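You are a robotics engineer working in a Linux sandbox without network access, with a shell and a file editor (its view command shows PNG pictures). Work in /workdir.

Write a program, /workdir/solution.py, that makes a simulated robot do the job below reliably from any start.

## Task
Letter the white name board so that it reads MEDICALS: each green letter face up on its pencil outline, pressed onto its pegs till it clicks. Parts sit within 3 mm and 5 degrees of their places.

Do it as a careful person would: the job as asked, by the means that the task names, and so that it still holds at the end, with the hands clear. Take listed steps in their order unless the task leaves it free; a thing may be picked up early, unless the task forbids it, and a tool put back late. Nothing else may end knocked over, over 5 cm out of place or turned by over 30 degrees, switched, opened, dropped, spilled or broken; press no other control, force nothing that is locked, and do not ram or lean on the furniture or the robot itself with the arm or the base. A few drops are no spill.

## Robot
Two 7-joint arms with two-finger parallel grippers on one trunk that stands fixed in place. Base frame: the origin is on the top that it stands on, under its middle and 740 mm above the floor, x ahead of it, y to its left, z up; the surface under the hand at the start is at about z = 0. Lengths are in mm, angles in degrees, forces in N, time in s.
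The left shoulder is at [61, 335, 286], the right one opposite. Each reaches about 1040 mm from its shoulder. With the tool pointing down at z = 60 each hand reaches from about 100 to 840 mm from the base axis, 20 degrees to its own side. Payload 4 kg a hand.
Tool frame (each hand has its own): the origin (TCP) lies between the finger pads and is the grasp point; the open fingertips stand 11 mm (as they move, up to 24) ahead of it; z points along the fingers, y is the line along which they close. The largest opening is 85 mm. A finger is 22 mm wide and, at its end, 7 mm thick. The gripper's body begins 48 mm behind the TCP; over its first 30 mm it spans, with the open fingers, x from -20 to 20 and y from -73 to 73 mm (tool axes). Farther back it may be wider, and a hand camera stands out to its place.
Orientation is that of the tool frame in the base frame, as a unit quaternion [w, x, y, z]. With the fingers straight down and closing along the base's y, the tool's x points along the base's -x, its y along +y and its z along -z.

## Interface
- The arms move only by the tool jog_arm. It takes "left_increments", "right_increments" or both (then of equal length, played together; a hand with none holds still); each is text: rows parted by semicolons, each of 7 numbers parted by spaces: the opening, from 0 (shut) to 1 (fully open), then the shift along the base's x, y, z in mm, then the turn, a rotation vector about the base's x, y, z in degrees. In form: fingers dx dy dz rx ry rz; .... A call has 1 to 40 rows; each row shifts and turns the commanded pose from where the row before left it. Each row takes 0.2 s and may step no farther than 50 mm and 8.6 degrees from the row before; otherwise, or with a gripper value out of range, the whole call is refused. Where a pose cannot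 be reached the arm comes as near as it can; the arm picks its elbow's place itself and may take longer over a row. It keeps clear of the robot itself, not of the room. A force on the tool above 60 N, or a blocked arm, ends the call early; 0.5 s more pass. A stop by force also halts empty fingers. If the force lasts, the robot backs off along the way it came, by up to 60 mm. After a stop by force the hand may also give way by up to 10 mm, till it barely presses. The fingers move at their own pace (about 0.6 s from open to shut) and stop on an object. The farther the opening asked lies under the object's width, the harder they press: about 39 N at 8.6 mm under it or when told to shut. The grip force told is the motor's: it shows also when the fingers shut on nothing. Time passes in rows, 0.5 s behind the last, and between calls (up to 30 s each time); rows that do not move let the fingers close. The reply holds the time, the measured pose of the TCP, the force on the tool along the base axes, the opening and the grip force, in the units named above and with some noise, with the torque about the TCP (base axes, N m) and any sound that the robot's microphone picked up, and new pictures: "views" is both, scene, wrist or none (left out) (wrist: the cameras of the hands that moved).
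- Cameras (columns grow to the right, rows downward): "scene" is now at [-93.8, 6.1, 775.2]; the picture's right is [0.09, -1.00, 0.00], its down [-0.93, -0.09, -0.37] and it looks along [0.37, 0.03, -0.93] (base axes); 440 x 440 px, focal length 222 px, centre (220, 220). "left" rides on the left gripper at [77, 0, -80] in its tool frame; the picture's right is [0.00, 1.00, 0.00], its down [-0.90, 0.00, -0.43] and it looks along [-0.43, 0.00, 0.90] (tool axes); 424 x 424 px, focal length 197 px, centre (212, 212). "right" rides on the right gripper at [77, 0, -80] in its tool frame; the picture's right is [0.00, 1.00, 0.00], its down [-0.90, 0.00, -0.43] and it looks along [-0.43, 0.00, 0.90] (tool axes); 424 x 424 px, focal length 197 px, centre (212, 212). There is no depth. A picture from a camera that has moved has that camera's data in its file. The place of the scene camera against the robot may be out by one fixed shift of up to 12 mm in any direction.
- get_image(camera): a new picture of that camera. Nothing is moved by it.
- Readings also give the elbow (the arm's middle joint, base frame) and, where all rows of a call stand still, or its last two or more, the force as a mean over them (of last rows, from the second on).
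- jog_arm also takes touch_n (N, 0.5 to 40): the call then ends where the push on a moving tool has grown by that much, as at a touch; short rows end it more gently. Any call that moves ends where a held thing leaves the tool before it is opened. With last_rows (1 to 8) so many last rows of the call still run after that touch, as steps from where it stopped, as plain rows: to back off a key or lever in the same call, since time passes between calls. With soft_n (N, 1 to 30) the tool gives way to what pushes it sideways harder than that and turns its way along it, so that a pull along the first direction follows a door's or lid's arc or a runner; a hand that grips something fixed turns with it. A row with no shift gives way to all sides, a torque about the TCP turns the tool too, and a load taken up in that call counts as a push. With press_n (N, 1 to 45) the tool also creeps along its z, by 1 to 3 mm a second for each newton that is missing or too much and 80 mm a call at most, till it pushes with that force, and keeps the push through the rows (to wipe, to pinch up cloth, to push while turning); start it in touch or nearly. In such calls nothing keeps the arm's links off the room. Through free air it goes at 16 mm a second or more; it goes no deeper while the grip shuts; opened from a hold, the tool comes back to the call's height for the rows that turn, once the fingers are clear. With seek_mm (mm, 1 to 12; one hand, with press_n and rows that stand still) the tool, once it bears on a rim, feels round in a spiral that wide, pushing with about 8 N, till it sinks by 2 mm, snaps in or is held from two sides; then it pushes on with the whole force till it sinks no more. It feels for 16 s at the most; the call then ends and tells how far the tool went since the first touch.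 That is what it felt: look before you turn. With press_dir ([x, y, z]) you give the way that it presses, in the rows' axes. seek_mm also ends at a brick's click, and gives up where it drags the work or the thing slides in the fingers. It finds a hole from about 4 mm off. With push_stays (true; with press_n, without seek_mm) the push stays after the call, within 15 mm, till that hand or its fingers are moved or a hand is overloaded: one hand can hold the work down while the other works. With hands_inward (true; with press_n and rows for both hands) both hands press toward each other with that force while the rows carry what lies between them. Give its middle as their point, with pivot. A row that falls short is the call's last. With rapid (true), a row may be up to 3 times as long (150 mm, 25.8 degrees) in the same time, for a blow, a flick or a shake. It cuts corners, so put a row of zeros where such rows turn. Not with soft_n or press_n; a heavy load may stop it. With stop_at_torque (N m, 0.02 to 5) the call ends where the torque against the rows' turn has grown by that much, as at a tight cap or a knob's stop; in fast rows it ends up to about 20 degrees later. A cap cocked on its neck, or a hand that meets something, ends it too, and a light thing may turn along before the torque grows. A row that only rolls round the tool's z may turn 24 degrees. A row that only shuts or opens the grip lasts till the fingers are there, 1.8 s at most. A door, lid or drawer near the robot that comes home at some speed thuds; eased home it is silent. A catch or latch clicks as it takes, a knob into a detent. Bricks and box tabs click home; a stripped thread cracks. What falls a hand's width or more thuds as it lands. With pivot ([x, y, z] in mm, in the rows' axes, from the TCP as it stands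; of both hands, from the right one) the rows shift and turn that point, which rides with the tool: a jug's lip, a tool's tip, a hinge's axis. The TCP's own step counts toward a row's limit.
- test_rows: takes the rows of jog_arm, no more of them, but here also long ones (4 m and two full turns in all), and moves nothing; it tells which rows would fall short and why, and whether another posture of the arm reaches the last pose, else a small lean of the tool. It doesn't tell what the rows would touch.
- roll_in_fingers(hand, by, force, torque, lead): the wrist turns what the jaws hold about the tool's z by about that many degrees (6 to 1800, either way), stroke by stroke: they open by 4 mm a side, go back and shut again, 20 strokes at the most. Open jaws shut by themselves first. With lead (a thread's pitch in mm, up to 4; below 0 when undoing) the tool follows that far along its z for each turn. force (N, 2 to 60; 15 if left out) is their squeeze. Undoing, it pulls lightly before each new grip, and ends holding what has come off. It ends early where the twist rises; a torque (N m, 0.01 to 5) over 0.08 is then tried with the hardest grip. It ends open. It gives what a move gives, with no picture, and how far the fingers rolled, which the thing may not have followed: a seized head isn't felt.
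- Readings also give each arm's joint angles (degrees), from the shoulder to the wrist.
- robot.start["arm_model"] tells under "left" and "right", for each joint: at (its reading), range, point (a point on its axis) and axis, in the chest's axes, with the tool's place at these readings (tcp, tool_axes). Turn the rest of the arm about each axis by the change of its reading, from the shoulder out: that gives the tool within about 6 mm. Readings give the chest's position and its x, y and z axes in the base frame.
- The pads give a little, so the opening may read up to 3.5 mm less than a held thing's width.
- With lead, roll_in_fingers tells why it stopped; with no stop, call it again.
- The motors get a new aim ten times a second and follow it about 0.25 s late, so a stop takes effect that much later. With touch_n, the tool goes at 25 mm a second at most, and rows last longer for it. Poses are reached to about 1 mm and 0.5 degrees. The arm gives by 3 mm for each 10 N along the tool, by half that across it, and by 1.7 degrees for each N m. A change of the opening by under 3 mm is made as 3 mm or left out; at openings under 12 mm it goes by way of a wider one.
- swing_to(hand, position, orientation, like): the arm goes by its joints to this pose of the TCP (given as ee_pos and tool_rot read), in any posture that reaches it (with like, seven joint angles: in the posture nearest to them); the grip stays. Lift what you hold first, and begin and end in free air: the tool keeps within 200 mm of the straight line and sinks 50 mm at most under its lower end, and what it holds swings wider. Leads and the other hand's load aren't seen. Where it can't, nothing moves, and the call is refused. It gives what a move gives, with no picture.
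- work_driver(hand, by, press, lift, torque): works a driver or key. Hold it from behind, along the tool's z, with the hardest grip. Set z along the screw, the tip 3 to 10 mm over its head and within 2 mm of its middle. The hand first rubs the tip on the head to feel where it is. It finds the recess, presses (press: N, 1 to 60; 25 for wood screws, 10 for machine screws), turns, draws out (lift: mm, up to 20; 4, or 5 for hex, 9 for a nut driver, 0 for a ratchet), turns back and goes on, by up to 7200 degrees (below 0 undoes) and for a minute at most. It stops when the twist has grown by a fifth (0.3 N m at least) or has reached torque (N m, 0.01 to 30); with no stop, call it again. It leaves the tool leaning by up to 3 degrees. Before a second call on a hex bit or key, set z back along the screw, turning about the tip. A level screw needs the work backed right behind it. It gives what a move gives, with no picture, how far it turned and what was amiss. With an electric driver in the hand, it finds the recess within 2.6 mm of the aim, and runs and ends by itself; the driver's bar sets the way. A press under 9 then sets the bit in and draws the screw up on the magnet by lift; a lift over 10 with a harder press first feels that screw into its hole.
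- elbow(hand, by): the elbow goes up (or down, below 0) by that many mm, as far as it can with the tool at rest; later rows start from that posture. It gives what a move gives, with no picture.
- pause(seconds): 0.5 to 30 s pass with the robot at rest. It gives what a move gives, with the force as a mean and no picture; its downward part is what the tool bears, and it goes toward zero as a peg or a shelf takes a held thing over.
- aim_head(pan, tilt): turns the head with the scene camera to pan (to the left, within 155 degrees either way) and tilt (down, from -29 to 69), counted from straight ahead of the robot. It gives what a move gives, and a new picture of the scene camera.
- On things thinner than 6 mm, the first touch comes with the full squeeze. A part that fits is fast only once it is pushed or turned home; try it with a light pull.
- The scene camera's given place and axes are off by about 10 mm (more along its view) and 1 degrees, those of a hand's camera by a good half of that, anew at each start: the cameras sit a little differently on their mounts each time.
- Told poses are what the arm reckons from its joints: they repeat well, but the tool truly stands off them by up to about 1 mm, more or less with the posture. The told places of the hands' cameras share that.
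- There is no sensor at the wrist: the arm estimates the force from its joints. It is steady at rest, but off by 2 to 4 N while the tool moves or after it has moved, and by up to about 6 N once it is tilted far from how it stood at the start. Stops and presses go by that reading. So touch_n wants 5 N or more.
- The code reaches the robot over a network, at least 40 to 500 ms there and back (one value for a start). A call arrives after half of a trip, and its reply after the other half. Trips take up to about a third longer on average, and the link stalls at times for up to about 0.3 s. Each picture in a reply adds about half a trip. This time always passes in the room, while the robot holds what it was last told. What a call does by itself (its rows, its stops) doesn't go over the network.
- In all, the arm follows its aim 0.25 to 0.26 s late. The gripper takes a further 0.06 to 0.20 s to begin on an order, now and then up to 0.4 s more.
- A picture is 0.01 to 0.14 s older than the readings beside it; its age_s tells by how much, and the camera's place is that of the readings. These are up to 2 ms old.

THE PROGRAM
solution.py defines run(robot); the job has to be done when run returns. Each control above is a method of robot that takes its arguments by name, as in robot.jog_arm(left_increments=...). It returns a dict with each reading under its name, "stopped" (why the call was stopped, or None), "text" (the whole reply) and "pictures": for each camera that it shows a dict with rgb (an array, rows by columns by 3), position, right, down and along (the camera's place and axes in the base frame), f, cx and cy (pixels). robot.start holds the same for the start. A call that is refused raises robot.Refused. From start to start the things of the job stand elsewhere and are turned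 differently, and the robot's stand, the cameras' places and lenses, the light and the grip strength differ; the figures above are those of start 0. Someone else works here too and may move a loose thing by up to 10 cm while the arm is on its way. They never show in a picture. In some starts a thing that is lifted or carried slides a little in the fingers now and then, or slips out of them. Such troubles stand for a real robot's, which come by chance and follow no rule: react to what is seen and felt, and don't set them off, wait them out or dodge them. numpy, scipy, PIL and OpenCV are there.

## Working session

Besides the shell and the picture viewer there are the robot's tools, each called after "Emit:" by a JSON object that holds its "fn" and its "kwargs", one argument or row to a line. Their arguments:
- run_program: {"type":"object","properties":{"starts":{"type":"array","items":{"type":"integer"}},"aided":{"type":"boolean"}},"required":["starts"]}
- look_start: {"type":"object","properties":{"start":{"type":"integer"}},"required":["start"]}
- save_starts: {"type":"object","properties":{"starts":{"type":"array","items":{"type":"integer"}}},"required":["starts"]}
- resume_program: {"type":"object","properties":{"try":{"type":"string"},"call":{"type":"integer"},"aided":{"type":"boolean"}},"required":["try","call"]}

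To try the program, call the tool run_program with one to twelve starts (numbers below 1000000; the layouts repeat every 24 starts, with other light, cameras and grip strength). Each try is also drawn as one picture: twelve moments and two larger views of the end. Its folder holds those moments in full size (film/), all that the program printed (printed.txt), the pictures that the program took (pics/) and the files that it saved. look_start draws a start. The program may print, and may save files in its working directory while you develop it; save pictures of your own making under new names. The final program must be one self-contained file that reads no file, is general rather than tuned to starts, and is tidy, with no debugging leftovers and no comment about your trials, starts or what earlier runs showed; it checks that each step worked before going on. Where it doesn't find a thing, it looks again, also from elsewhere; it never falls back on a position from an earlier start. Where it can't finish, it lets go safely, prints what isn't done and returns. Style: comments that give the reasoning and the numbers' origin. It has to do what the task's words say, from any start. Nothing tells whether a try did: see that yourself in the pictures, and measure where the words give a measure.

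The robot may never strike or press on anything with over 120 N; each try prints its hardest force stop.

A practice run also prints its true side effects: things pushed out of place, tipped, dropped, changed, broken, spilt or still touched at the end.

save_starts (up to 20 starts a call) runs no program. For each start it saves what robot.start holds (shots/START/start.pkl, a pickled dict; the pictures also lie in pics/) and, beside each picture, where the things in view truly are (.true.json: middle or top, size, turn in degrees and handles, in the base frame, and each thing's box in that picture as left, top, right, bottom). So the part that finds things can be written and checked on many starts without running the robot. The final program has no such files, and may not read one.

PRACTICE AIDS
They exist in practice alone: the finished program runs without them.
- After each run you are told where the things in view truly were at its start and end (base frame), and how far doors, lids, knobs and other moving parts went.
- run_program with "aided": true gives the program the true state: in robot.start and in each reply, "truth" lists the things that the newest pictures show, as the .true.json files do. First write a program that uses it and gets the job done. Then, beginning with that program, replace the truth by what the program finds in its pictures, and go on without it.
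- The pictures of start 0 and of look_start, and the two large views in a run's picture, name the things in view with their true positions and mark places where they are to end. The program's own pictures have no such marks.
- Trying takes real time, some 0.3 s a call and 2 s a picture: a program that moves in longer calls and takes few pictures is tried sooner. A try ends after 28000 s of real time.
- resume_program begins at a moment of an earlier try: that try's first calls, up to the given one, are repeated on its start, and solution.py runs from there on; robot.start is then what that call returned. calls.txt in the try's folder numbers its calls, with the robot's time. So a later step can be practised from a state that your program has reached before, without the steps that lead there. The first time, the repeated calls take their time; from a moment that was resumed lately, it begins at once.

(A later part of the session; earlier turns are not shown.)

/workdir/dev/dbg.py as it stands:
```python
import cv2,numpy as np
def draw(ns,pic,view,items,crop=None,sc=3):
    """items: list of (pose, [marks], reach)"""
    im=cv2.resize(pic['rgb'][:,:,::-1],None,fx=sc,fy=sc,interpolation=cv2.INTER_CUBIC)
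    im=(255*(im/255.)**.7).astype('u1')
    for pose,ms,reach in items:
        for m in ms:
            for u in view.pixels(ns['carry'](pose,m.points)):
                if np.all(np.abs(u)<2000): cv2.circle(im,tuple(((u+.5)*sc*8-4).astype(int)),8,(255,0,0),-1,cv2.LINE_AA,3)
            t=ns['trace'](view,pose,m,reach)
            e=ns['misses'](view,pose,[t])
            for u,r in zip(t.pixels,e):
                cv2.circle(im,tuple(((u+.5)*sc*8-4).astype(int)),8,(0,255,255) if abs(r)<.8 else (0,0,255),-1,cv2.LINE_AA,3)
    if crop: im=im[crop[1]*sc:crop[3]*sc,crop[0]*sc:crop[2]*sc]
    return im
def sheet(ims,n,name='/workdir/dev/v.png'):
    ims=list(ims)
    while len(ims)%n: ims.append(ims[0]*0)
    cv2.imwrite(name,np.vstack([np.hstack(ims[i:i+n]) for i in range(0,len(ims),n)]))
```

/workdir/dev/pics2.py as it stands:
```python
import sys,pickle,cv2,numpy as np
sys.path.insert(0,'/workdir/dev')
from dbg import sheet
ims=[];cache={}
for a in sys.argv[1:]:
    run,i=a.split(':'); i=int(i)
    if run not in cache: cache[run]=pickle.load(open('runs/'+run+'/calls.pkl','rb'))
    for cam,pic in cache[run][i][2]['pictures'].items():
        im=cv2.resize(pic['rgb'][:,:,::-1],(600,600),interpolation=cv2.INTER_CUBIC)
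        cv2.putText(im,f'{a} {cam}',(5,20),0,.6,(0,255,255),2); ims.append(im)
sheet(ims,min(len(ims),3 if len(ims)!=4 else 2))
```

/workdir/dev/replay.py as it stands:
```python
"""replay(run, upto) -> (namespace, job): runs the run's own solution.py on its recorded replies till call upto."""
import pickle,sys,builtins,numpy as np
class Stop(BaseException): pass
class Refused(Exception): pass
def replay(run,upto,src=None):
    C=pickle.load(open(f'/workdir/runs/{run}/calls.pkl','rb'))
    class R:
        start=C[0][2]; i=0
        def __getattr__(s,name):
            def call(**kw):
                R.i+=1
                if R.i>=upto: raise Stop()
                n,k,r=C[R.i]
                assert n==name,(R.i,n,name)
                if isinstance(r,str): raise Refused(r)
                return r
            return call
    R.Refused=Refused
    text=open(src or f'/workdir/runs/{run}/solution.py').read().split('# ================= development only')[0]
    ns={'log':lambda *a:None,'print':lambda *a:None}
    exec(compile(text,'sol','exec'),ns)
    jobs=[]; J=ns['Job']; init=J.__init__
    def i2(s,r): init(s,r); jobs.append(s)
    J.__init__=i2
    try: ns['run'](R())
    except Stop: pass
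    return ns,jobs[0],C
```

```bash
cd /workdir && cat dev/src/d_arm.py dev/src/e_grips.py
```

```text
# ---------------------------------------------------------------- the arms

class Trouble(Exception):
    """A step didn't work; the job lets go safely, looks again and plans anew."""


SHOULDER = np.array([60.0, 330.0, 286.0])   # the left one; the right arm is the mirror image
UPPER_ARM, FOREARM, HAND = 420.8, 314.4, 309.5   # from the arm model; HAND is wrist to TCP
EYE, SIGHT = np.array([77.0, 0, -80]), np.array([-0.43, 0, 0.903])   # hand camera, in tool axes
FULL_OPENING = 85.0
TRAVEL_HEIGHT = 95.0   # of the TCP: the fingertips and a held letter then clear 50 mm high things
# Balls that fill the hand, in tool axes with their radii: knuckles, camera, body and wrist.
BALLS = np.array([(0, 50, -58, 23), (0, -50, -58, 23), (75, 30, -90, 20), (75, -30, -90, 20),
                  (0, 0, -120, 42), (0, 0, -200, 46), (0, 0, -305, 50)], float)
# The two arms' feet and the mast, as upright columns: x, y, radius, height.
COLUMNS = np.array([(60, 330, 52, 350), (60, -330, 52, 350), (0, 0, 40, 800)], float)


def ramp(value, fine, bad):
    """A cost that is 0 up to fine, 1 at bad, and grows on with the square."""
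    return np.clip((value - fine) / (bad - fine), 0, None) ** 2


def tip_ahead(opening):
    """How far the fingertips stand ahead of the TCP: 24 mm when shut, 11 mm when fully open."""
    return 24 - 13 * (opening / FULL_OPENING) ** 2.8


class Link:
    """The calls to the robot, with a note of the sounds that their replies report."""

    def __init__(self, robot):
        self.robot = robot
        self.clicked = self.popped = False

    def call(self, control, **arguments):
        reply = getattr(self.robot, control)(**arguments)
        heard = str(reply.get("heard"))
        self.clicked |= "snap" in heard or "click" in heard
        self.popped |= "pop" in heard
        return reply


class Arm:
    def __init__(self, link, hand, room):
        self.link, self.hand, self.room = link, hand, room
        self.mirror = np.array([1.0, 1.0 if hand == "left" else -1.0, 1.0])
        self.shoulder = SHOULDER * self.mirror
        self.reply = link.robot.start
        # Each move ends about 0.4 mm off, anew, so steps are reckoned from the commanded pose.
        self.aimed = self.pose
        self.opening = FULL_OPENING
        self.mount = None   # of its camera, till that is calibrated
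        self.overview = None   # its picture from the parking place
        self.parked = False
        self.shunned = []   # poses at which something went wrong, each with a cost

    @property
    def pose(self):
        pose = shift(*self.reply[self.hand + "_ee_pos"])
        pose[:3, :3] = Rotation.from_quat(np.roll(self.reply[self.hand + "_tool_rot"], -1)).as_matrix()
        return pose

    @property
    def calibrated(self):
        return self.mount is not None

    @property
    def width(self):
        return self.reply[self.hand + "_grip_width"]

    @property
    def push(self):
        """The upward force on the tool."""
        return self.reply[self.hand + "_contact_force"][2]

    def forward(self, q):
        """The tool's pose at these joint angles."""
        flip = np.diag([*self.mirror, 1.0])
        return (flip @ shift(*SHOULDER) @ turn("z", -q[0]) @ turn("y", q[1]) @ shift(z=UPPER_ARM)
                @ turn("z", q[2]) @ turn("y", q[3]) @ shift(z=FOREARM) @ turn("z", q[4])
                @ turn("y", q[5]) @ shift(z=HAND) @ turn("z", q[6] + 180) @ flip)

    def joints(self, pose):
        """The joint angles for a pose with the elbow straight up, or None if out of reach.

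        An elbow over the line from shoulder to wrist stays away from the walls and the mast.
        """
        x_axis, _, z_axis, tcp = pose[:3].T * self.mirror
        wrist = tcp - HAND * z_axis - SHOULDER
        span = norm(wrist)
        if not UPPER_ARM - FOREARM < span < UPPER_ARM + FOREARM:
            return None
        at_shoulder = np.arccos((UPPER_ARM ** 2 + span ** 2 - FOREARM ** 2) / (2 * UPPER_ARM * span))
        at_wrist = np.arccos((FOREARM ** 2 + span ** 2 - UPPER_ARM ** 2) / (2 * FOREARM * span))
        q1 = -bearing(wrist)
        q2 = np.degrees(np.arccos(wrist[2] / span) - at_shoulder)
        q4 = np.degrees(at_shoulder + at_wrist)
        forearm = (turn("z", -q1) @ turn("y", q2 + q4))[:3, :3]
        q5, q6 = bearing(z_axis @ forearm), np.degrees(np.arccos(np.clip(z_axis @ forearm[:, 2], -1, 1)))
        if abs(q5) > 100:
            q5, q6 = wrap(q5 + 180), -q6
        q7 = bearing(-x_axis @ forearm @ (turn("z", q5) @ turn("y", q6))[:3, :3])
        return np.array([q1, q2, 0.0, q4, q5, q6, q7])

    def crowding(self, pose):
        """The cost of the hand's nearness to the robot's own parts and to things in the room."""
        centres, radii = carry(pose, BALLS[:, :3]), BALLS[:, 3]
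        bottoms = centres[:, 2] - radii
        apart = norm(centres[:, None, :2] - COLUMNS[:, :2], axis=-1) - radii[:, None] - COLUMNS[:, 2]
        own = np.maximum(apart, bottoms[:, None] - COLUMNS[:, 3]).min()
        if own < 5 or bottoms.min() < 10:
            return np.inf
        tall = np.where(bottoms < 300, self.room.gap("tall", centres), self.room.gap("edge", centres))
        low = np.where(bottoms < 50, self.room.gap("low", centres) - radii, np.inf)
        # Touching a wall costs more than any detour; but the map may have gaps, so it isn't ruled out.
        return (ramp(own, 40, 10) + min(ramp((tall - radii).min(), 24, 15), 30)
                + min(ramp(low.min(), 10, -15), 3))

    def strain(self, pose):
        """How awkward a pose is for this arm: about 0 if easy, some units if tight, or infinite."""
        q = self.joints(pose)
        # The limits are 175 for the turning joints, 145 for the elbow and 117 for the wrist's bend.
        if q is None or abs(q[0]) > 150 or not 14 < q[3] < 143 or abs(q[5]) > 112 or abs(q[6]) > 162:
            return np.inf
        across = -pose[1, 3] * self.mirror[1]
        # A trace of 2.95 is a turn of 13 degrees between two poses.
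        again = sum(cost for other, cost in self.shunned if norm((other - pose)[:2, 3]) < 30
                    and (other * pose)[:3, :3].sum() > 2.95)
        return (ramp(abs(q[6]), 60, 150) + ramp(q[3], 128, 141) + ramp(q[3], 45, 20)
                + ramp(abs(q[4]), 30, 90) + ramp(across, 0, 200) + self.crowding(pose) + again)

    def shun(self, pose, cost):
        """Make poses like this one dearer, so that the next attempt is apt to go another way."""
        self.shunned.append((pose, cost))

    def jog(self, rows, **options):
        """Play rows of shifts and turns. Returns why the move was stopped, if it was."""
        text = ";".join(" ".join(f"{value:.3f}" for value in (self.opening / FULL_OPENING, *row))
                        for row in rows)
        self.reply = self.link.call("jog_arm", **{self.hand + "_increments": text}, **options)
        self.parked = False
        step = nudge(np.sum(rows, 0))
        self.aimed = self.aimed.copy()
        self.aimed[:3, :3] = step[:3, :3] @ self.aimed[:3, :3]
        self.aimed[:3, 3] += step[:3, 3]
        if self.reply["stopped"] or "press_n" in options:
            self.aimed = self.pose
        return self.reply["stopped"]

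    def go(self, target, pace=25.0, **options):
        """Go straight to a pose, at pace mm a row."""
        step = step_between(self.aimed, target)
        count = int(np.clip(np.ceil(max(norm(step[:3]) / pace, norm(step[3:]) / 6)), 1, 39))
        return self.jog([step / count] * count + [np.zeros(6)], **options)

    def reach(self, target, pace=25.0, **options):
        stopped = self.go(target, pace, **options)
        missed = step_between(self.pose, target)
        if stopped or norm(missed[:3]) > 4 or norm(missed[3:]) > 3:
            self.fall_short(target, 3)

    def fall_short(self, target, cost):
        self.aimed = self.pose
        # A move also ends where a held letter slips out, which isn't the place's fault.
        if "left the tool" in str(self.reply["stopped"]):
            raise Trouble(f"the {self.hand} hand lost its letter")
        self.shun(target, cost)
        raise Trouble(f"the {self.hand} hand didn't get where it was sent")

    def rise(self, height=TRAVEL_HEIGHT):
        # A move ends early where a held letter slips out, so one may not do.
        for _ in range(3):
            if self.pose[2, 3] < height - 5:
                self.go(shift(z=height - self.pose[2, 3]) @ self.pose, pace=15)
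                self.aimed = self.aimed if abs(self.pose[2, 3] - height) < 5 else self.pose

    def fingers(self, opening):
        self.opening = float(np.clip(opening, 0, FULL_OPENING))
        self.jog(np.zeros((4, 6)))

    def press(self):
        """Push down till the click, then take the push off. Returns the force that it came to.

        A step adds about 5 N. Push fits take 30 N at most, and the last millimetre of the way; if
        the tool sinks farther, the letter slides in the fingers.
        """
        floor = self.pose[2, 3] - 2.5
        for _ in range(12):
            if self.link.clicked or self.push > 40 or self.pose[2, 3] < floor:
                break
            self.jog([(0, 0, -1, 0, 0, 0)] * 2 + [np.zeros(6)] * 2)
            log("   press", round(self.pose[2, 3] - floor - 2.5, 1), self.reply[self.hand + "_contact_force"], self.link.clicked)
        hardest = self.push
        self.go(self.pose, pace=5)
        return hardest

    def swing_cost(self, start, end):
        """The worst of a swing, in which all joints turn evenly from one set of angles to another."""
        poses = [self.forward(start + part * (end - start)) for part in np.linspace(0, 1, 9)]
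        path = np.array([pose[:3, 3] for pose in poses])
        # The robot takes another way if the tool would sink by 50 mm or bow out by 200 mm.
        floor = max(min(path[0, 2], path[-1, 2]) - 30, TRAVEL_HEIGHT - 10)
        bow = norm(path - np.linspace(path[0], path[-1], 9), axis=1).max()
        return (max(map(self.crowding, poses[1:-1])) + ramp(floor - path[1:-1, 2].min(), 0, 10)
                + ramp(bow, 150, 190))

    def swing(self, joints, target):
        """Go by the joints to a pose in free air. Tells whether the robot took the order."""
        try:
            self.reply = self.link.call(
                "swing_to", hand=self.hand, position=target[:3, 3].tolist(), like=joints.tolist(),
                orientation=np.roll(Rotation.from_matrix(target[:3, :3]).as_quat(), 1).tolist())
        except self.link.robot.Refused:
            return False
        self.parked, self.aimed = False, target
        return True

    def travel(self, target):
        """Swing to a pose, by way of roomier postures if the direct path is tight or refused."""
        goal = self.joints(target)
        if goal is None:
            raise Trouble(f"the {self.hand} arm doesn't reach there")
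        self.rise()
        for left in (3, 2, 1, 0):
            here = np.array(self.reply[self.hand + "_joint angles"])
            direct = self.swing_cost(here, goal)
            fine = max(self.crowding(self.pose), self.crowding(target)) + 0.3 + 2 * (not left)
            detour, stop = (0, None) if direct < fine else self.halfway(here, goal)
            if stop is not None: log("via", self.hand, round(direct, 2), round(detour, 2), round(fine, 2), stop - (here + goal) / 2)
            if direct < max(fine, detour + 0.2) and self.swing(goal, target):
                if self.reply["stopped"]:
                    break
                return
            if stop is None:
                stop = self.halfway(here, goal)[1]
            if not left or not self.swing(stop, self.forward(stop)) or self.reply["stopped"]:
                break
        self.fall_short(target, 8)

    def halfway(self, start, end):
        """The roomiest posture about halfway between two others, and the cost of going by it."""
        options = []
        for around, back, bend in itertools.product((0, -20, 20), (0, -6, -12, -24), (0, -20, 20)):
            # The wrist's bend makes up for shoulder and elbow, so that the hand keeps its lean.
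            change = np.array((around, back, 0, bend, 0, -back - bend, 0))
            q = (start + end) / 2 + change
            if 10 < q[3] < 143 and abs(q[5]) < 112:
                cost = max(self.swing_cost(start, q), self.swing_cost(q, end),
                           self.crowding(self.forward(q)))
                options.append((cost + norm(change) / 150, q))
        return min(options, key=lambda option: option[0])

    def park(self):
        """High up and straight ahead of the shoulder, or as near to that as is over the table.

        The tilt lets the camera see out to the table's far edge.
        """
        if not self.parked:
            poses = [shift(*self.shoulder[:2]) @ turn("z", around) @ shift(360, 0, 470)
                     @ pointing(0, 12) for around in sorted(range(-60, 61, 5), key=abs)]
            self.travel(max(poses, key=lambda pose: min(self.room.gap("edge", pose[:3, 3]), 130)))
            self.parked = True

    def look(self):
        return View(self.link.call("get_image", camera=self.hand), self.hand, self.mount)


# ---------------------------------------------------------------- grips

# The point of a letter between the pads, the camera's heading there, the width between the pads,
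# and the cost of pressing the letter home in this grip (infinite: only fit for moving it about).
Grip = namedtuple("Grip", "x y heading width pressing")

# Across its height a letter is gripped where its top and bottom edges face each other, as near
# as can be to the middle between its two pegs. The fingers then stay out of the row of letters.
GRIP_X = {"M": 18, "E": -2, "D": -7, "I": 0, "C": 2.5, "A": -9, "L": -9, "S": 0}


def grips_of(name):
    grips = [Grip(GRIP_X[name], 0, heading, 54, 2 if name == "M" else 0) for heading in (0, 180)]
    if name == "M":
        # Its notches leave only the stems to grip that way, far from the middle. By its sides it
        # is held squarely, but a finger then needs the room that the E will take.
        grips += [Grip(0, 0, heading, 52, 0) for heading in (90, 270)]
    for heading in range(15, 180, 15):
        u, v, _ = carry(turn("z", -heading), FACES[name].points).T
        for middle in sorted(range(-12, 13, 2), key=abs):
            under, beside = np.abs(u - middle) < 8, np.abs(u - middle) < 18
            low, high = v[beside].min(), v[beside].max()
            touches = u[under & (v < low + 0.5)], u[under & (v > high - 0.5)]
            # The two pads have to touch nearly opposite each other, or the letter twists out.
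            if all(map(len, touches)) and max(map(min, touches)) - min(map(max, touches)) < 7:
                x, y, _ = carry(turn("z", heading), (middle, (low + high) / 2, 0))
                grips += [Grip(x, y, heading + flip, high - low, np.inf) for flip in (0, 180)]
                break
    return grips


GRIPS = {name: grips_of(name) for name in WORD}
# The camera keeps 30 mm off the table down to a tilt of -38, the gripper's body up to 62.
PRESS_TILTS = (0, 10, 20, -10, -20)
TILTS = PRESS_TILTS + (-30, -38, 32, 44, 54, 62)
SLACK = 11.0   # by which the fingers are opened wider than a letter
PRESS_OPENING = 35.0


def hold_for(grip, tilt, clearance):
    """The tool's pose in a letter's frame, with its fingertips that far above the letter's back."""
    sin, cos = np.sin(np.radians(tilt)), np.cos(np.radians(tilt))
    # A finger is 22 mm wide; tilted, it meets the letter with a corner that lies ahead of the TCP.
    height = clearance + tip_ahead(grip.width) * cos + 11 * abs(sin)
    return (shift(grip.x, grip.y, height) @ turn("z", grip.heading) @ shift(-9 * sin)
            @ pointing(0, tilt))


# The lying I is gripped by its ends at a tilt of -30 and set down, a quarter turn later, at 60.
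# The TCP lies where a corner of the fingertips stays 2 mm above the table both times.
ROLL_GRIP = Grip(0, 0, 0, 54, np.inf)
ROLL_HOLD = shift(-18.6, 0, 21.7) @ pointing(0, 60)

# Seat is the letter's place on the board, or None if it is to be set down, in the resting pose.
Plan = namedtuple("Plan", "cost arm name grip hold seat resting")


def seats_of(name):
    """A letter's place in the board's frame; the I and the S are the same upside down."""
    return [place_of(name) @ turn("z", flip) for flip in ((0, 180) if name in "IS" else (0,))]
```

```bash
cd /workdir && sed -n 1,420p dev/src/f_job.py
```

```text
# ---------------------------------------------------------------- the job

class Job:
    def __init__(self, robot):
        self.robot, self.link = robot, Link(robot)
        self.room = Room()
        self.arms = [Arm(self.link, hand, self.room) for hand in ("left", "right")]
        self.working = None      # the arm in use; the other one is parked
        self.holding = None      # the plan by which it holds a letter
        self.setbacks = 0        # troubles since it took that letter
        self.board = None
        self.lost = True         # the board has to be searched for
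        self.writing = []
        self.loose = {}          # poses of the letters that have been read and are still to place
        self.seated = set()      # letters seen on their pegs
        self.pressed = set()     # letters that have been pressed home
        self.inspected = False   # all places have been looked at since the board was last touched
        self.leads = []          # places that may be worth a look
        self.surveys = 0

    @property
    def missing(self):
        return [name for name in WORD if name not in self.seated]

    @property
    def undone(self):
        return [name for name in WORD if name not in self.seated & self.pressed]

    @property
    def seated_poses(self):
        return {name: self.board @ place_of(name) for name in self.seated}

    # ------------------------------------------------------------ looking

    def survey(self):
        """Take the arms out of the way; find the board and all green patches from above."""
        if self.surveys == 0:
            for camera in self.robot.start["pictures"]:
                self.room.note(View(self.robot.start, camera), None)
        self.surveys += 1
        for arm in self.arms:
            arm.park()
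        pan, tilt = self.robot.start["head pan, tilt"]
        # Later surveys turn the head as well, in case something lies outside the first picture.
        from_head = [View(self.link.call("aim_head", pan=pan + aside, tilt=tilt), "scene")
                     for aside in ((0,) if self.surveys == 1 else (-30, 30, 0))][::-1]
        # The parked hands see what their arms hide from the head.
        for arm in self.arms:
            arm.overview = arm.look()
        for view in from_head:
            guess = guess_board(view, (450, 100), 650) if self.lost else None
            if guess is not None:
                self.board, self.lost = guess, False
        if self.lost:
            raise Trouble("the board isn't in sight")
        points = grid(np.arange(0, 1200, 4.0), np.arange(-900, 1100, 4.0), 10)
        self.leads = []
        for view in from_head + [arm.overview for arm in self.arms]:
            self.room.note(view, self.board)
            for point in green_patches(view, points, 4.0, self.board):
                if off_board(self.board, point) > 0 and all(norm(point - lead) > 40 for lead in self.leads):
                    self.leads.append(point)
        self.leads = [lead for lead in self.leads if self.room.gap("edge", lead) > 0]
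        if self.surveys > 1:
            # From afar, a letter that has fallen on the board can't be told from the seated ones.
            self.leads += list(carry(self.board, [(x, 0, 0) for x in (-150, 0, 150)]))
        log("leads", np.round(self.leads)[:, :2].tolist())

    def aim(self, arms, point, distance, aside=0):
        """Have one of these arms look at a point from a distance; returns the picture.

        The camera is turned by about aside from where it is with the wrist in mid range.
        """
        options = []
        # Straight down, glare whitens the letters: hence no tilts near the camera's own 25.
        for arm, turned, tilt, farther in itertools.product(
                arms, range(-150, 151, 30), (0, -15, 12, 50, 65), (0, 90)):
            pose = pointing(bearing(point - arm.shoulder) + turned, tilt)
            pose[:3, 3] = point - pose[:3, :3] @ (EYE + (distance + farther) * SIGHT)
            cost = (arm.strain(pose) + abs(turned - aside) / 60 + abs(tilt) / 50 + farther / 30
                    + self.change_cost(arm))
            if np.isfinite(cost) and arm.crowding(pose) < 1:
                options.append((cost, arm, pose))
        if not options:
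            raise Trouble("no hand camera gets there")
        _, arm, pose = min(options, key=lambda option: option[0])
        if len(arms) > 1:
            self.engage(arm)
        arm.travel(pose)
        if arm.width < FULL_OPENING - 5:
            arm.fingers(FULL_OPENING)
        return arm.look()

    def change_cost(self, arm):
        return 0 if arm is self.working else 0.6 if arm.calibrated else 1.0

    def engage(self, arm):
        """Make this arm the working one, with its camera calibrated."""
        for other in self.arms:
            if other is not arm:
                other.park()
        self.working = arm
        if arm.calibrated:
            return
        views, poses = [], []
        # Headings well apart show the camera's offset, places well apart its turn.
        for x, distance, aside in ((0, 320, 0), (-110, 220, 70), (110, 220, -70)):
            views.append(self.aim([arm], carry(self.board, (x, 0, 0)), distance, aside))
            poses.append(self.see_board(views[-1]))
            if poses[-1] is None:
                self.lose_board()
        mount, board, worst = calibrate(views, poses, self.board_marks())
        log("calibrated", arm.hand, step_between(np.eye(4), mount), step_between(np.eye(4), board), worst)
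        if worst > 0.8:
            raise Trouble("the views of the board disagree")
        arm.mount = arm.overview.mount = mount
        self.board = board
        self.room.note(arm.overview, board)
        if not self.writing:
            self.writing = [learn_writing(views, [fit_board(view, board, self.board_marks(), False)
                                                  for view in views])]
        for view in views:
            self.note(view)

    def lose_board(self):
        """Have the board found anew, first from the head and then from each hand."""
        self.lost = True
        for arm in self.arms:
            arm.mount = None
        raise Trouble("the hand camera doesn't find the board")

    def board_marks(self):
        return [BAND] + self.writing + [PENCIL[name] for name in self.missing]

    def see_board(self, view):
        """The board's pose in this picture, or None. It lies loose, so it is followed all along."""
        pose = fit_board(view, self.board, self.board_marks(), False)
        if pose is None:
            pose = fit_board(view, self.board, self.board_marks(), True)
        if pose is None:
            guess = guess_board(view, self.board[:2, 3], 130)
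            pose = None if guess is None else fit_board(view, guess, self.board_marks(), True)
        log("board" if pose is not None and norm(step_between(self.board, pose)[:3]) < 5 else "BOARD", None if pose is None else step_between(self.board, pose))
        if pose is not None:
            self.board = level(pose, BOARD_TOP)
        return pose

    def note(self, view):
        """Take in what a hand camera's picture shows; returns the loose letters read in it."""
        self.room.note(view, self.board)
        letters = read_letters(view, self.board, self.seated_poses, self.loose)
        log("read", {name: (pose[:3, 3].round(1).tolist(), round(lean(pose))) for name, pose in letters.items()})
        for name, pose in letters.items():
            self.leads = [lead for lead in self.leads if norm(lead[:2] - pose[:2, 3]) > 40]
            # A letter that has clicked isn't pulled at for a few mm, which a picture may be off by.
            if name in self.pressed and face_apart(pose, self.board @ place_of(name)) < 6:
                self.seated.add(name)
                self.loose.pop(name, None)
            else:
                self.pressed.discard(name)
                self.loose[name] = pose
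        return letters

    def check_seats(self, view, names):
        """Note which of these letters the picture shows on their pegs."""
        board = self.see_board(view)
        for name in names:
            self.seated.discard(name)
            if board is not None and lies_at(view, name, board @ place_of(name)):
                self.seated.add(name)
                self.loose.pop(name, None)

    def verify(self, view, names):
        """Check on letters that ought to be seated; one that isn't seen there is searched for."""
        self.check_seats(view, names)
        self.leads += [carry(self.board @ place_of(name), (0, 0, 0))
                       for name in names if name not in self.seated]

    def look_around(self, arms, point, aside=0):
        view = self.aim(arms, point, 250, aside)
        if off_board(self.board, point) < 50:
            self.check_seats(view, self.missing)
        self.note(view)

    def search(self):
        """Look at the likeliest place for a letter that hasn't been read yet."""
        if not self.leads:
            return self.survey()
        self.leads.sort(key=lambda lead: off_board(self.board, lead))
        # Each survey's looks come from another side than those of the one before.
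        self.look_around(self.arms, self.leads.pop(0), (-120, 0, 60, -60, 120)[self.surveys % 5])

    # ------------------------------------------------------------ planning

    def obstacles(self, name):
        """Points on the edges of the board and of all other known letters."""
        poses = {other: pose for other, pose in self.loose.items() if other != name}
        poses.update(self.seated_poses)
        return np.concatenate([carry(self.board, RIM)]
                              + [carry(pose, FACES[other].points) for other, pose in poses.items()])

    def pick_cost(self, arm, grip, tool, obstacles):
        """The cost of closing the fingers at this tool pose."""
        x, y, z = carry(inv(tool), obstacles).T
        # An open finger, 22 mm wide and up to 12 mm thick, with 3 mm to spare all round.
        beside = np.abs(np.abs(y) - (grip.width + SLACK + 12) / 2) < 9
        blocked = (beside & (np.abs(x) < 14) & (z < tip_ahead(grip.width) + 1)).any()
        return arm.strain(tool) + 20 * blocked

    def seating_plans(self, name, clearance):
        """The ways to hold a letter on its place, with their costs there."""
        grips = [grip for grip in GRIPS[name] if np.isfinite(grip.pressing)
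                 and (grip.heading % 180 == 0 or "E" not in self.seated)]
        for arm, grip, tilt, seat in itertools.product(self.arms, grips, PRESS_TILTS, seats_of(name)):
            hold = hold_for(grip, tilt, clearance)
            cost = grip.pressing + abs(tilt) / 10 + arm.strain(self.board @ seat @ hold)
            if np.isfinite(cost):
                yield Plan(cost + self.change_cost(arm), arm, name, grip, hold, seat, np.eye(4))

    def direct_plans(self, name, pose):
        """The ways to take a letter from a pose straight to its place."""
        obstacles = self.obstacles(name)
        for plan in self.seating_plans(name, self.clearance(pose)):
            picking = self.pick_cost(plan.arm, plan.grip, pose @ plan.hold, obstacles)
            yield plan._replace(cost=plan.cost + picking)

    def clearance(self, pose):
        """How far the fingertips stay above a letter's back: on the board they clear the pegs."""
        return 3.0 if pose[2, 3] < 8 else np.clip(BOARD_TOP + PEG_HIGH + 1.5 - pose[2, 3], 3, 8.5)

    def relay_plans(self, name, pose):
        """The ways to pick a letter up in order to set it down elsewhere on the table."""
        obstacles = self.obstacles(name)
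        if lean(pose) > 60:
            holds = [(ROLL_GRIP, ROLL_HOLD, np.eye(4), 0)]
            # If the fingers or the camera have no room for the roll, the lying I is moved first.
            holds += [(grip, inv(LYING) @ hold_for(grip, tilt, 3.0), LYING, 6 + abs(tilt) / 20)
                      for grip in GRIPS[name][:2] for tilt in TILTS]
        else:
            holds = [(grip, hold_for(grip, tilt, self.clearance(pose)), np.eye(4),
                      4 + abs(tilt) / 20 + 0.5 * np.isinf(grip.pressing))
                     for grip in GRIPS[name] for tilt in TILTS]
        for arm, (grip, hold, resting, cost) in itertools.product(self.arms, holds):
            cost += self.pick_cost(arm, grip, pose @ hold, obstacles) + self.change_cost(arm)
            yield Plan(cost, arm, name, grip, hold, None, resting)

    def best_plan(self, name):
        pose = self.loose[name]
        # The I's lean doesn't show in its outline; it is known only while it lies on the table.
        direct = lean(pose) < 60 and (name != "I" or pose[2, 3] < 4)
        plans = list(self.direct_plans(name, pose)) if direct else []
        if not any(plan.cost < 4 for plan in plans):
            plans += self.relay_plans(name, pose)
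        return min(plans, key=lambda plan: plan.cost)

    def best_spot(self, plan, shunned):
        """A free place on the table for the held letter, from which its next move is easy."""
        arm, resting = plan.arm, plan.resting
        taken = np.concatenate([self.obstacles(plan.name), np.reshape(self.leads + shunned, (-1, 3))])
        spots = grid(np.arange(150, 800, 25.0), np.arange(-600, 800, 25.0), 0).reshape(-1, 3)
        free = np.minimum(self.room.gap("low", spots),
                          norm(spots[:, None, :2] - taken[::3, :2], axis=-1).min(1))
        out = norm((spots - arm.shoulder)[:, :2], axis=1)
        # A letter with the open fingers round it takes up 45 mm to each side.
        costs = (ramp(free, 85, 60) + 9 * (free < 50) + 50 * (off_board(self.board, spots) < 40)
                 + ramp(np.abs(out - 520), 80, 200) + norm(spots - arm.pose[:3, 3], axis=1) / 500)
        if lean(resting) > 60:
            onward = [(self.change_cost(other), other, ROLL_HOLD) for other in self.arms]
        else:
            onward = [(then.cost, then.arm, then.hold) for then in self.seating_plans(plan.name, 3.0)]
            onward = sorted(onward, key=lambda option: option[0])[:4]
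        options = []
        for k, heading in itertools.product(np.argsort(costs)[:80:2], range(0, 360, 20)):
            pose = shift(*spots[k]) @ turn("z", heading) @ resting
            cost = costs[k] + arm.strain(pose @ plan.hold)
            if np.isfinite(cost):
                then = [extra + other.strain(pose @ hold) for extra, other, hold in onward]
                options.append((cost + min(then + [20]), pose))
        if not options:
            raise Trouble("there is no spot to set a letter down")
        return min(options, key=lambda option: option[0])[1]

    # ------------------------------------------------------------ handling

    def fetch(self, plan):
        """Pick a letter up. Tells whether it did; if the letter lies elsewhere, it is to plan anew."""
        arm, name = plan.arm, plan.name
        planned = self.loose[name]
        arm.travel(shift(z=72) @ planned @ plan.hold)
        arm.fingers(plan.grip.width + SLACK)
        view = arm.look()
        pose = self.note(view).get(name)
        if pose is None and lean(planned) < 60:
            pose = fit_lying(view, name, planned)
        arm.shun(planned @ plan.hold, 0.7)
        if name in self.seated:
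            return False
        if pose is None:
            del self.loose[name]
            self.leads.append(planned[:3, 3])
            self.look_around([arm], planned[:3, 3])
            return False
        if name in "IS" and pose[:3, 1] @ planned[:3, 1] < 0 and lean(pose) < 60:
            pose = pose @ turn("z", 180)
        self.loose[name] = pose
        moved = step_between(planned, pose)
        log("hover", name, moved)
        tool = pose @ plan.hold
        if (norm(moved[:3]) > 12 or norm(moved[3:]) > 12
                or self.pick_cost(arm, plan.grip, tool, self.obstacles(name)) > plan.cost + 3):
            return False
        if norm(moved[:3]) > 3 or norm(moved[3:]) > 3:
            arm.reach(shift(z=60) @ tool)
        del self.loose[name]
        self.leads.append(pose[:3, 3])
        arm.reach(tool, pace=5, touch_n=8)
        arm.fingers(0)
        self.holding, self.setbacks = plan, 0
        log("grip", name, arm.width, plan.grip.width)
        if abs(arm.width - plan.grip.width + 0.5) > (3 if plan.seat is not None else 8):
            arm.fingers(arm.width + SLACK if arm.width > 10 else plan.grip.width + SLACK)
            self.holding = None
            raise Trouble(f"the fingers didn't close on the {name}")
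        arm.rise()
        self.check_grip()
        self.leads.pop()
        return True

    def check_grip(self):
        plan = self.holding
        if plan.arm.width < 0.5 * plan.grip.width:
            raise Trouble(f"the {plan.name} slipped out of the fingers")

    def measure_hold(self, view):
        """Find the held letter in a picture, as it may have slid. Tells whether it was found."""
        plan = self.holding
        hold = find_hold(view, plan.name, plan.arm.pose, plan.hold, self.seated_poses)
        if hold is not None:
            self.holding = plan._replace(hold=hold)
        return hold is not None

    def let_go(self, slack):
        arm = self.holding.arm
        arm.fingers(arm.width + slack)
        self.holding = None
        arm.rise()

    def set_down(self):
        """Put the held letter on a free spot of the table."""
        arm, name, shunned = self.holding.arm, self.holding.name, []
        for _ in range(4):
            spot = self.best_spot(self.holding, shunned)
            log("spot", spot[:3, 3], bearing(spot[:, 1]) - 90)
            arm.travel(shift(z=72) @ spot @ self.holding.hold)
            self.check_grip()
            tool = spot @ self.holding.hold
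            if lean(spot) < 60 and self.measure_hold(arm.look()):
                # A letter that has turned too far to be laid flat is left to tip over by itself.
                if np.isfinite(arm.strain(spot @ self.holding.hold)):
                    tool = spot @ self.holding.hold
                else:
                    self.holding = self.holding._replace(hold=inv(spot) @ tool)
            arm.go(shift(z=50) @ tool)
            if not arm.go(shift(z=8) @ tool, pace=5, touch_n=8):
                arm.go(shift(z=-3) @ tool, pace=1, touch_n=5)
            self.check_grip()
            log("down", step_between(tool, arm.pose))
            if arm.pose[2, 3] < tool[2, 3] + 7:
                self.let_go(SLACK)
                self.loose[name] = spot
                return
            shunned += [spot[:3, 3]] * 3
        raise Trouble(f"no spot took the {name}")

    def line_up(self):
        """Bring the held letter just over its pegs; returns the tool's pose with the letter home.

        Letter and board are measured in the same picture, so the arm's own errors drop out.
        """
        arm, name = self.holding.arm, self.holding.name
        for _ in range(6):
            self.check_grip()
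            view = arm.look()
            board = self.see_board(view)
            if board is None and arm.pose[2, 3] < 200:
                arm.rise(250)
                continue
            if board is None:
                self.lose_board()
            if not self.measure_hold(view):
                raise Trouble(f"the {name} can't be made out in the fingers")
            home = board @ self.holding.seat @ self.holding.hold
            ready = shift(z=PEG_HIGH + 3) @ home
            miss = step_between(arm.pose, ready)
            log("miss", name, miss)
            if not np.isfinite(arm.strain(home)):
                raise Trouble(f"the {name} can't be brought to its place in this grip")
            if norm(miss[:2]) > 15 or norm(miss[3:]) > 15:
                arm.travel(shift(z=54) @ home)
            if norm(miss[:2]) > 4 or norm(miss[3:]) > 4:
                arm.reach(shift(z=PEG_HIGH + THICK + 5) @ home)
            arm.reach(ready, pace=5, touch_n=8)
            if norm(miss[:3]) < 2.5 and norm(miss[3:]) < 2:
                return home
        raise Trouble(f"the {name} doesn't come to rest over its pegs")

    def seat(self):
        """Lower the held letter onto its pegs, press it home and let go."""
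        arm, name, seat = self.holding.arm, self.holding.name, self.holding.seat
        arm.travel(shift(z=54) @ self.board @ seat @ self.holding.hold)
        self.link.clicked = self.inspected = False
        for _ in range(3):
            home = self.line_up()
            arm.go(shift(z=-2) @ home, pace=1, touch_n=6)
            log("touch", name, step_between(home, arm.pose), arm.push)
            # On its pegs it sinks to 1 mm above home by itself; on their tips it stays 7 mm up.
            if arm.pose[2, 3] > home[2, 3] + 3:
                arm.jog(np.zeros((2, 6)), press_n=10, press_dir=[0, 0, -1], seek_mm=4)
```

```bash
cd /workdir && sed -n 420,560p dev/src/f_job.py; cat dev/debug.py; cat dev/x5.py; cat dev/load.py; cat dev/build.sh dev/pr.sh
```

```text
                arm.jog(np.zeros((2, 6)), press_n=10, press_dir=[0, 0, -1], seek_mm=4)
                log("seek", name, step_between(home, arm.pose), arm.push, arm.reply["text"].split("\n")[0])
            self.check_grip()
            if arm.pose[2, 3] < home[2, 3] + 3:
                break
            arm.go(shift(z=6) @ arm.pose)
        else:
            raise Trouble(f"the {name} doesn't go onto its pegs")
        arm.press()
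        if self.link.clicked:
            self.pressed.add(name)
        # 3 mm to each side keep a finger clear of the next letter.
        self.let_go(6)
        self.verify(arm.look(), name)

    def press_on_face(self, name):
        """Press a letter that is on its pegs with the fingertips: a weak grip slips before the click."""
        # At this opening the fingertips land on the middles of its outer strokes.
        options = [(arm.strain(tool) + grip.pressing + abs(tilt) / 5 + self.change_cost(arm), arm, tool)
                   for arm, grip, tilt in itertools.product(self.arms, GRIPS[name], PRESS_TILTS)
                   for tool in [self.board @ place_of(name)
                                @ hold_for(grip._replace(width=PRESS_OPENING), tilt, THICK)]]
        cost, arm, tool = min(options, key=lambda option: option[0])
        if not np.isfinite(cost):
            raise Trouble(f"no hand gets to the {name}")
        hold = inv(self.board) @ tool
        self.engage(arm)
        arm.travel(shift(z=45) @ tool)
        arm.fingers(PRESS_OPENING)
        tool = self.see_board(arm.look())
        if tool is None:
            self.lose_board()
        tool = tool @ hold
        self.link.clicked = self.inspected = False
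        arm.reach(shift(z=8) @ tool, pace=5, touch_n=8)
        arm.go(shift(z=-3) @ tool, pace=1, touch_n=6)
        log("face touch", name, step_between(tool, arm.pose), arm.push)
        hardest = arm.press()
        arm.rise()
        arm.fingers(FULL_OPENING)
        # A letter that takes more than any push fit needs, and is silent, was home already.
        if self.link.clicked or hardest > 35:
            self.pressed.add(name)
        self.verify(arm.look(), name)

    def recover(self):
        """After a trouble with a letter in the hand: set it down, or look where it has fallen."""
        plan = self.holding
        arm = plan.arm
        arm.fingers(0)
        if arm.width > 0.5 * plan.grip.width:
            self.setbacks += 1
            if self.setbacks < 3:
                return self.set_down()
            # No spot will do, so the letter is laid on whatever is below it.
            arm.go(shift(z=-arm.pose[2, 3]) @ arm.pose, pace=5, touch_n=6)
            self.let_go(SLACK)
        self.holding = None
        below = at_height(arm.pose[:2, 3], 10)
        self.leads.append(below)
        self.look_around([arm], below)

    def inspect(self):
        """Look once more at all letters, half of the word at a time."""
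        for half in (WORD[:4], WORD[4:]):
            middle = np.mean([carry(self.board @ place_of(name), (0, 0, THICK)) for name in half], 0)
            self.verify(self.aim(self.arms, middle, 230), half)
        self.inspected = True

    def step(self):
        """Do the next thing that needs doing."""
        if self.holding:
            return self.recover()
        if self.lost:
            return self.survey()
        if self.link.popped:
            # Some letter has come unclicked; that is 1 mm, which no picture shows.
            self.link.popped = False
            self.pressed.clear()
        for name in sorted(self.seated - self.pressed):
            return self.press_on_face(name)
        if not self.missing:
            return self.inspect()
        plans = [plan for plan in map(self.best_plan, self.loose) if np.isfinite(plan.cost)]
        # The E waits for the M, which is best gripped where the E will be.
        cost, plan = min([(plan.cost + 10 * (plan.name == "E" and "M" in self.missing), plan)
                          for plan in plans], key=lambda option: option[0], default=(0, None))
        unread = len(self.missing) > len(self.loose)
        if plan is None or (unread and self.leads and cost > 4):
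            return self.search()
        if not plan.arm.calibrated:
            return self.engage(plan.arm)
        log("PLAN", plan.name, plan.arm.hand, round(plan.cost, 2), plan.grip, plan.seat is not None, "tilt", round(90 - lean(plan.hold @ turn("y", 90))))
        self.engage(plan.arm)
        if not self.fetch(plan):
            return None
        if plan.seat is None:
            return self.set_down()
        plan.arm.shun(self.board @ plan.seat @ plan.hold, 0.7)
        return self.seat()

    def finish(self):
        """Leave nothing in the fingers, and take the hands away."""
        for action in [self.recover] * 3 + [arm.park for arm in self.arms]:
            try:
                if self.holding or action != self.recover:
                    action()
            except (Trouble, self.robot.Refused) as trouble:
                print("At the end:", trouble)


def run(robot):
    job = Job(robot)
    # Without troubles the job takes about 20 steps and one survey.
    for _ in range(150):
        if (job.inspected and not job.undone and not job.link.popped) or job.surveys > 8:
            break
        try:
            job.step()
        except (Trouble, robot.Refused) as trouble:
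            print("Trouble:", trouble)
    job.finish()
    print(f"Not done: {' '.join(job.undone)}" if job.undone else f"The board reads {WORD}.")


# ================= development only =================
import pickle, traceback
np.set_printoptions(precision=2, suppress=True, linewidth=200)
class Rec:
    def __init__(s, robot):
        s._r = robot; s.start = robot.start; s.Refused = robot.Refused; s.calls = [('start', {}, robot.start)]; s.t = 0; s.truth = {}
    def __getattr__(s, name):
        def call(**kw):
            try:
                r = getattr(s._r, name)(**kw)
            except s._r.Refused as e:
                print('   REFUSED', name, e, kw.get('position')); s.calls.append((name, kw, str(e))); raise
            s.calls.append((name, kw, r)); s.t = r.get('t', s.t)
            odd = {k: v for k, v in r.items() if not k.startswith(("left", "right", 'chest', 'head', 'pictures', 'text', 'taken', 'truth', 'stopped in', 'stopped (', 'stops so')) and k != 't' and v}
            if 'changed by as much' in (odd.get('stopped') or ''): odd['stopped'] = 'touch'
            if odd and odd != {'stopped': 'touch'}: print('   #%d' % (len(s.calls) - 1), name, odd)
            if name == 'swing_to':
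                q = np.array(r[kw['hand'] + '_joint angles'])
                if np.abs(q - kw['like']).max() > 10: print('   POSTURE', q, np.array(kw['like']))
            for t in r.get('truth') or []: s.truth[t['name']] = t
            return r
        return call
REC = None
LOG = None
def print(*a):
    import builtins
    builtins.print(*a, file=LOG, flush=True)
    if str(a[0]).startswith(('Trouble', 'Not done', 'The board', 'At the end', 'Traceback')): builtins.print(*a)
def log(*a):
    if REC is not None: print('[%d t%.0f]' % (len(REC.calls) - 1, REC.t), *[np.array(x) if isinstance(x, tuple) and x and isinstance(x[0], (float, np.floating)) and not hasattr(x, '_fields') else x for x in a])
def recorded(main):
    def run(robot):
        global REC, LOG
        LOG = open('log.txt', 'w')
        REC = Rec(robot)
        try:
            main(REC)
        except Exception:
            print(traceback.format_exc())
        finally:
            pickle.dump(REC.calls, open('calls.pkl', 'wb'))
    return run
run = recorded(run)
import glob,pickle,time,sys,json
sys.path.insert(0,'/workdir/dev')
_src=''.join(open(f).read() for f in sorted(glob.glob('/workdir/dev/src/*.py')))
open('/workdir/dev/all.py','w').write(_src)
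exec(compile(_src,'/workdir/dev/all.py','exec'))
from dbg import *
np.set_printoptions(precision=2,suppress=True,linewidth=170)
def shot(s):
    p=pickle.load(open(f'/workdir/shots/{s}/start.pkl','rb')); T={}
    for c in ('scene','left','right'):
        d=json.load(open(f'/workdir/shots/{s}/pics/000_{c}.true.json'))
        for t in (d['things'] if isinstance(d,dict) else d): T[t['name']]=t
    return p,T
import re,os
def log(*a): pass
def runlog(run):
    f=f'/workdir/runs/{run}/log.txt'
    return open(f if os.path.exists(f) else f'/workdir/runs/{run}/printed.txt').read()
def mounts(run):
    return {h:nudge(np.array(v.split(),float)) for h,v in re.findall(r'calibrated (\w+) \[([^\]]*)\]',runlog(run))}
def calls(run): return pickle.load(open(f'/workdir/runs/{run}/calls.pkl','rb'))
def handviews(run):
    M=mounts(run); T={}
    for i,(n,kw,r) in enumerate(calls(run)):
        if not isinstance(r,dict): continue
        now={t['name']:t for t in r.get('truth') or []}; T={**T,**now}
        if n=='get_image' and kw['camera'] in M:
            p=r['pictures'][kw['camera']]
            yield i,p,V(p,M[kw['camera']]),T,now

_View=View
def V(pic,mount=None,cam='left'): return _View({'pictures':{cam:pic}},cam,mount)
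#!/bin/bash
cd /workdir; cat dev/src/*.py dev/debug.py dev/x5.py > solution.py; python3 -m pyflakes solution.py 2>/dev/null | head; python3 -c "import solution"
#!/bin/bash
F=runs/$1/log.txt; [ -f $F ] || F=runs/$1/printed.txt
grep -v "^   #[0-9]* [a-z_]* {'hardest press[^,]*, trunk[^,]*}$" $F | grep -v "   press\|\] board\|read {}" | sed "s/; the commanded pose.*//" | cut -c1-${2:-190}
```

```bash
cd /workdir && cat dev/mkboard.py; cat dev/t21.py; ls dev; ls runs
```

```text
exec(open('dev/load.py').read())
import replay as rp
out=[]
for run in sys.argv[1:]:
    C=calls(run)
    text=open(f'runs/{run}/solution.py').read().split('# ================= development only')[0]
    text=text.replace('''        pose = fit_board(view, self.board, self.board_marks(), False)
''','''        HOOK(view, self.board, self.board_marks(), self.missing)
        pose = fit_board(view, self.board, self.board_marks(), False)
''',1).replace('class View:','class View0:').replace('def trace(','''class View(View0):
    def __init__(s,p,m=np.eye(4)): View0.__init__(s,p,m); s.pic=p
import builtins
HOOK=builtins.HOOK
def trace(''',1)
    import builtins
    builtins.HOOK=lambda v,b,m,miss: out.append((run,v.pic,v.mount.copy(),b.copy(),[tuple(x) for x in m],list(miss)))
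    open('/tmp/s.py','w').write(text)
    try: rp.replay(run,len(C),'/tmp/s.py')
    except AssertionError as e: print(run,'diverged',e)
    print(run,len(out))
pickle.dump(out,open('dev/boards.pkl','wb'))
exec(open('dev/load.py').read())
D=pickle.load(open('dev/boards.pkl','rb'))
rng=np.random.default_rng(0)
good=[];bad=[]
for run,pic,mount,board,marks,miss in D[::2]+D[31:36]:
    v=V(pic,mount); marks=[Marks(*m) for m in marks]
    f=fit(v,board,marks,(3,3,2,.4,.4,1,.1),(5,3,2))
    d=step_between(board,f.pose)
    good.append((f.share_x,f.firm_x,len(miss),v.camera[2,3],norm(d[:3])))
    dx=rng.choice([-1,1])*rng.uniform(8,30)
    g=fit(v,f.pose@shift(dx),marks,(3,3,2,.4,.4,1,.1),(5,3,2))
    if norm(step_between(f.pose,g.pose)[:3])>1.5: bad.append((g.share_x,g.firm_x,len(miss),v.camera[2,3],dx))
good=np.array(good);bad=np.array(bad)
print(good[np.argsort(good[:,0])][:12]); print(np.percentile(good[:,0],[5,25,50]),good[:,1].min())
print(bad[np.argsort(-bad[:,0])][:8])
all.py
avg.npy
avg.py
ba.py
ba2.py
bars.pkl
base.py
boards.pkl
boards13.pkl
build.sh
col.py
dbg.py
debug.py
e1.py
e2.py
e3.py
hands.pkl
kin.py
list.py
load.py
m0.png
m1.png
m2.png
m3.png
mkboard.py
mkhand.py
mont.py
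pics.py
pics2.py
poly.pkl
poly.py
pr.sh
rect.py
replay.py
runs
shots
showlog.py
src
t.py
t1.py
t10.py
t11.py
t12.py
t13.py
t14.py
t15.py
t16.py
t17.py
t18.py
t19.py
t2.py
t20.py
t21.py
t22.py
t23.py
t24.py
t25.py
t26.py
t27.py
t28.py
t29.py
t3.py
t30.py
t31.py
t32.py
t33.py
t4.py
t5.py
t6.py
t7.py
t8.py
t9.py
v.png
v2.png
views.pkl
x1.py
x2.py
x3.py
x4.py
x5.py
002_start1
004_start0
005_start11
005_start2
006_start0
007_start0
008_start0
008_start11
009_start0
010_start0
011_start25
011_start32
011_start33
012_start25
012_start26
012_start27
012_start28
012_start32
012_start33
013_start29
013_start30
013_start31
013_start34
013_start36
013_start37
013_start38
013_start39
013_start42
013_start50
013_start51
013_start52
```

```bash
cd /workdir && python3 dev/pics2.py 013_start31:7 013_start31:35 013_start52:119 013_start52:121 013_start51:144 013_start51:148 && dev/pr.sh 013_start31 | head -40
```

```text
[5 t18] leads [[316.0, -345.0], [437.0, -270.0], [604.0, -249.0], [373.0, -185.0], [371.0, -93.0], [456.0, -79.0], [347.0, -6.0], [397.0, 113.0], [338.0, 252.0], [439.0, -221.0], [194.0, -66
[7 t23] BOARD None
Trouble: the hand camera doesn't find the board
[13 t35] leads [[316.0, -346.0], [437.0, -269.0], [604.0, -249.0], [373.0, -185.0], [371.0, -94.0], [456.0, -78.0], [346.0, -6.0], [397.0, 113.0], [337.0, 252.0], [439.0, -221.0], [193.0, -6
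[15 t40] BOARD None
Trouble: the hand camera doesn't find the board
[21 t52] leads [[316.0, -345.0], [437.0, -270.0], [605.0, -251.0], [374.0, -186.0], [371.0, -93.0], [456.0, -79.0], [347.0, -7.0], [397.0, 114.0], [338.0, 252.0], [439.0, -221.0], [195.0, -6
[23 t58] BOARD None
Trouble: the hand camera doesn't find the board
[29 t69] leads [[316.0, -346.0], [437.0, -269.0], [604.0, -250.0], [373.0, -185.0], [371.0, -93.0], [456.0, -79.0], [346.0, -6.0], [397.0, 114.0], [337.0, 252.0], [439.0, -221.0], [195.0, -6
[31 t74] BOARD [ 9.73  9.82  2.13 -0.36  0.27 -1.09]
[33 t80] BOARD [ 6.55  4.11  2.15 -0.39 -0.08 -0.01]
[35 t86] BOARD None
Trouble: the hand camera doesn't find the board
[41 t98] leads [[315.0, -345.0], [437.0, -270.0], [604.0, -249.0], [373.0, -186.0], [371.0, -93.0], [456.0, -79.0], [346.0, -6.0], [397.0, 113.0], [338.0, 252.0], [438.0, -221.0], [195.0, -6
[43 t104] BOARD None
Trouble: the hand camera doesn't find the board
[49 t115] leads [[316.0, -345.0], [437.0, -270.0], [604.0, -249.0], [373.0, -186.0], [371.0, -93.0], [456.0, -79.0], [346.0, -6.0], [397.0, 114.0], [338.0, 252.0], [439.0, -221.0], [194.0, -
[51 t121] BOARD None
Trouble: the hand camera doesn't find the board
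[57 t132] leads [[316.0, -345.0], [437.0, -269.0], [604.0, -249.0], [373.0, -185.0], [370.0, -93.0], [456.0, -79.0], [347.0, -7.0], [397.0, 113.0], [338.0, 252.0], [438.0, -221.0], [195.0, -
[59 t138] BOARD [ 9.8   9.86  2.08 -0.33  0.26 -1.1 ]
[61 t143] BOARD [ 6.37  4.13  2.41 -0.39 -0.05 -0.01]
[63 t150] BOARD None
Trouble: the hand camera doesn't find the board
[69 t162] leads [[316.0, -345.0], [437.0, -270.0], [604.0, -250.0], [373.0, -185.0], [371.0, -94.0], [456.0, -79.0], [347.0, -6.0], [397.0, 113.0], [337.0, 252.0], [438.0, -221.0], [195.0, -
[71 t167] BOARD None
Trouble: the hand camera doesn't find the board
[77 t178] leads [[316.0, -345.0], [437.0, -270.0], [605.0, -250.0], [373.0, -185.0], [371.0, -93.0], [456.0, -79.0], [347.0, -7.0], [397.0, 113.0], [337.0, 252.0], [439.0, -221.0], [195.0, -
Not done: M E D I C A L S
```

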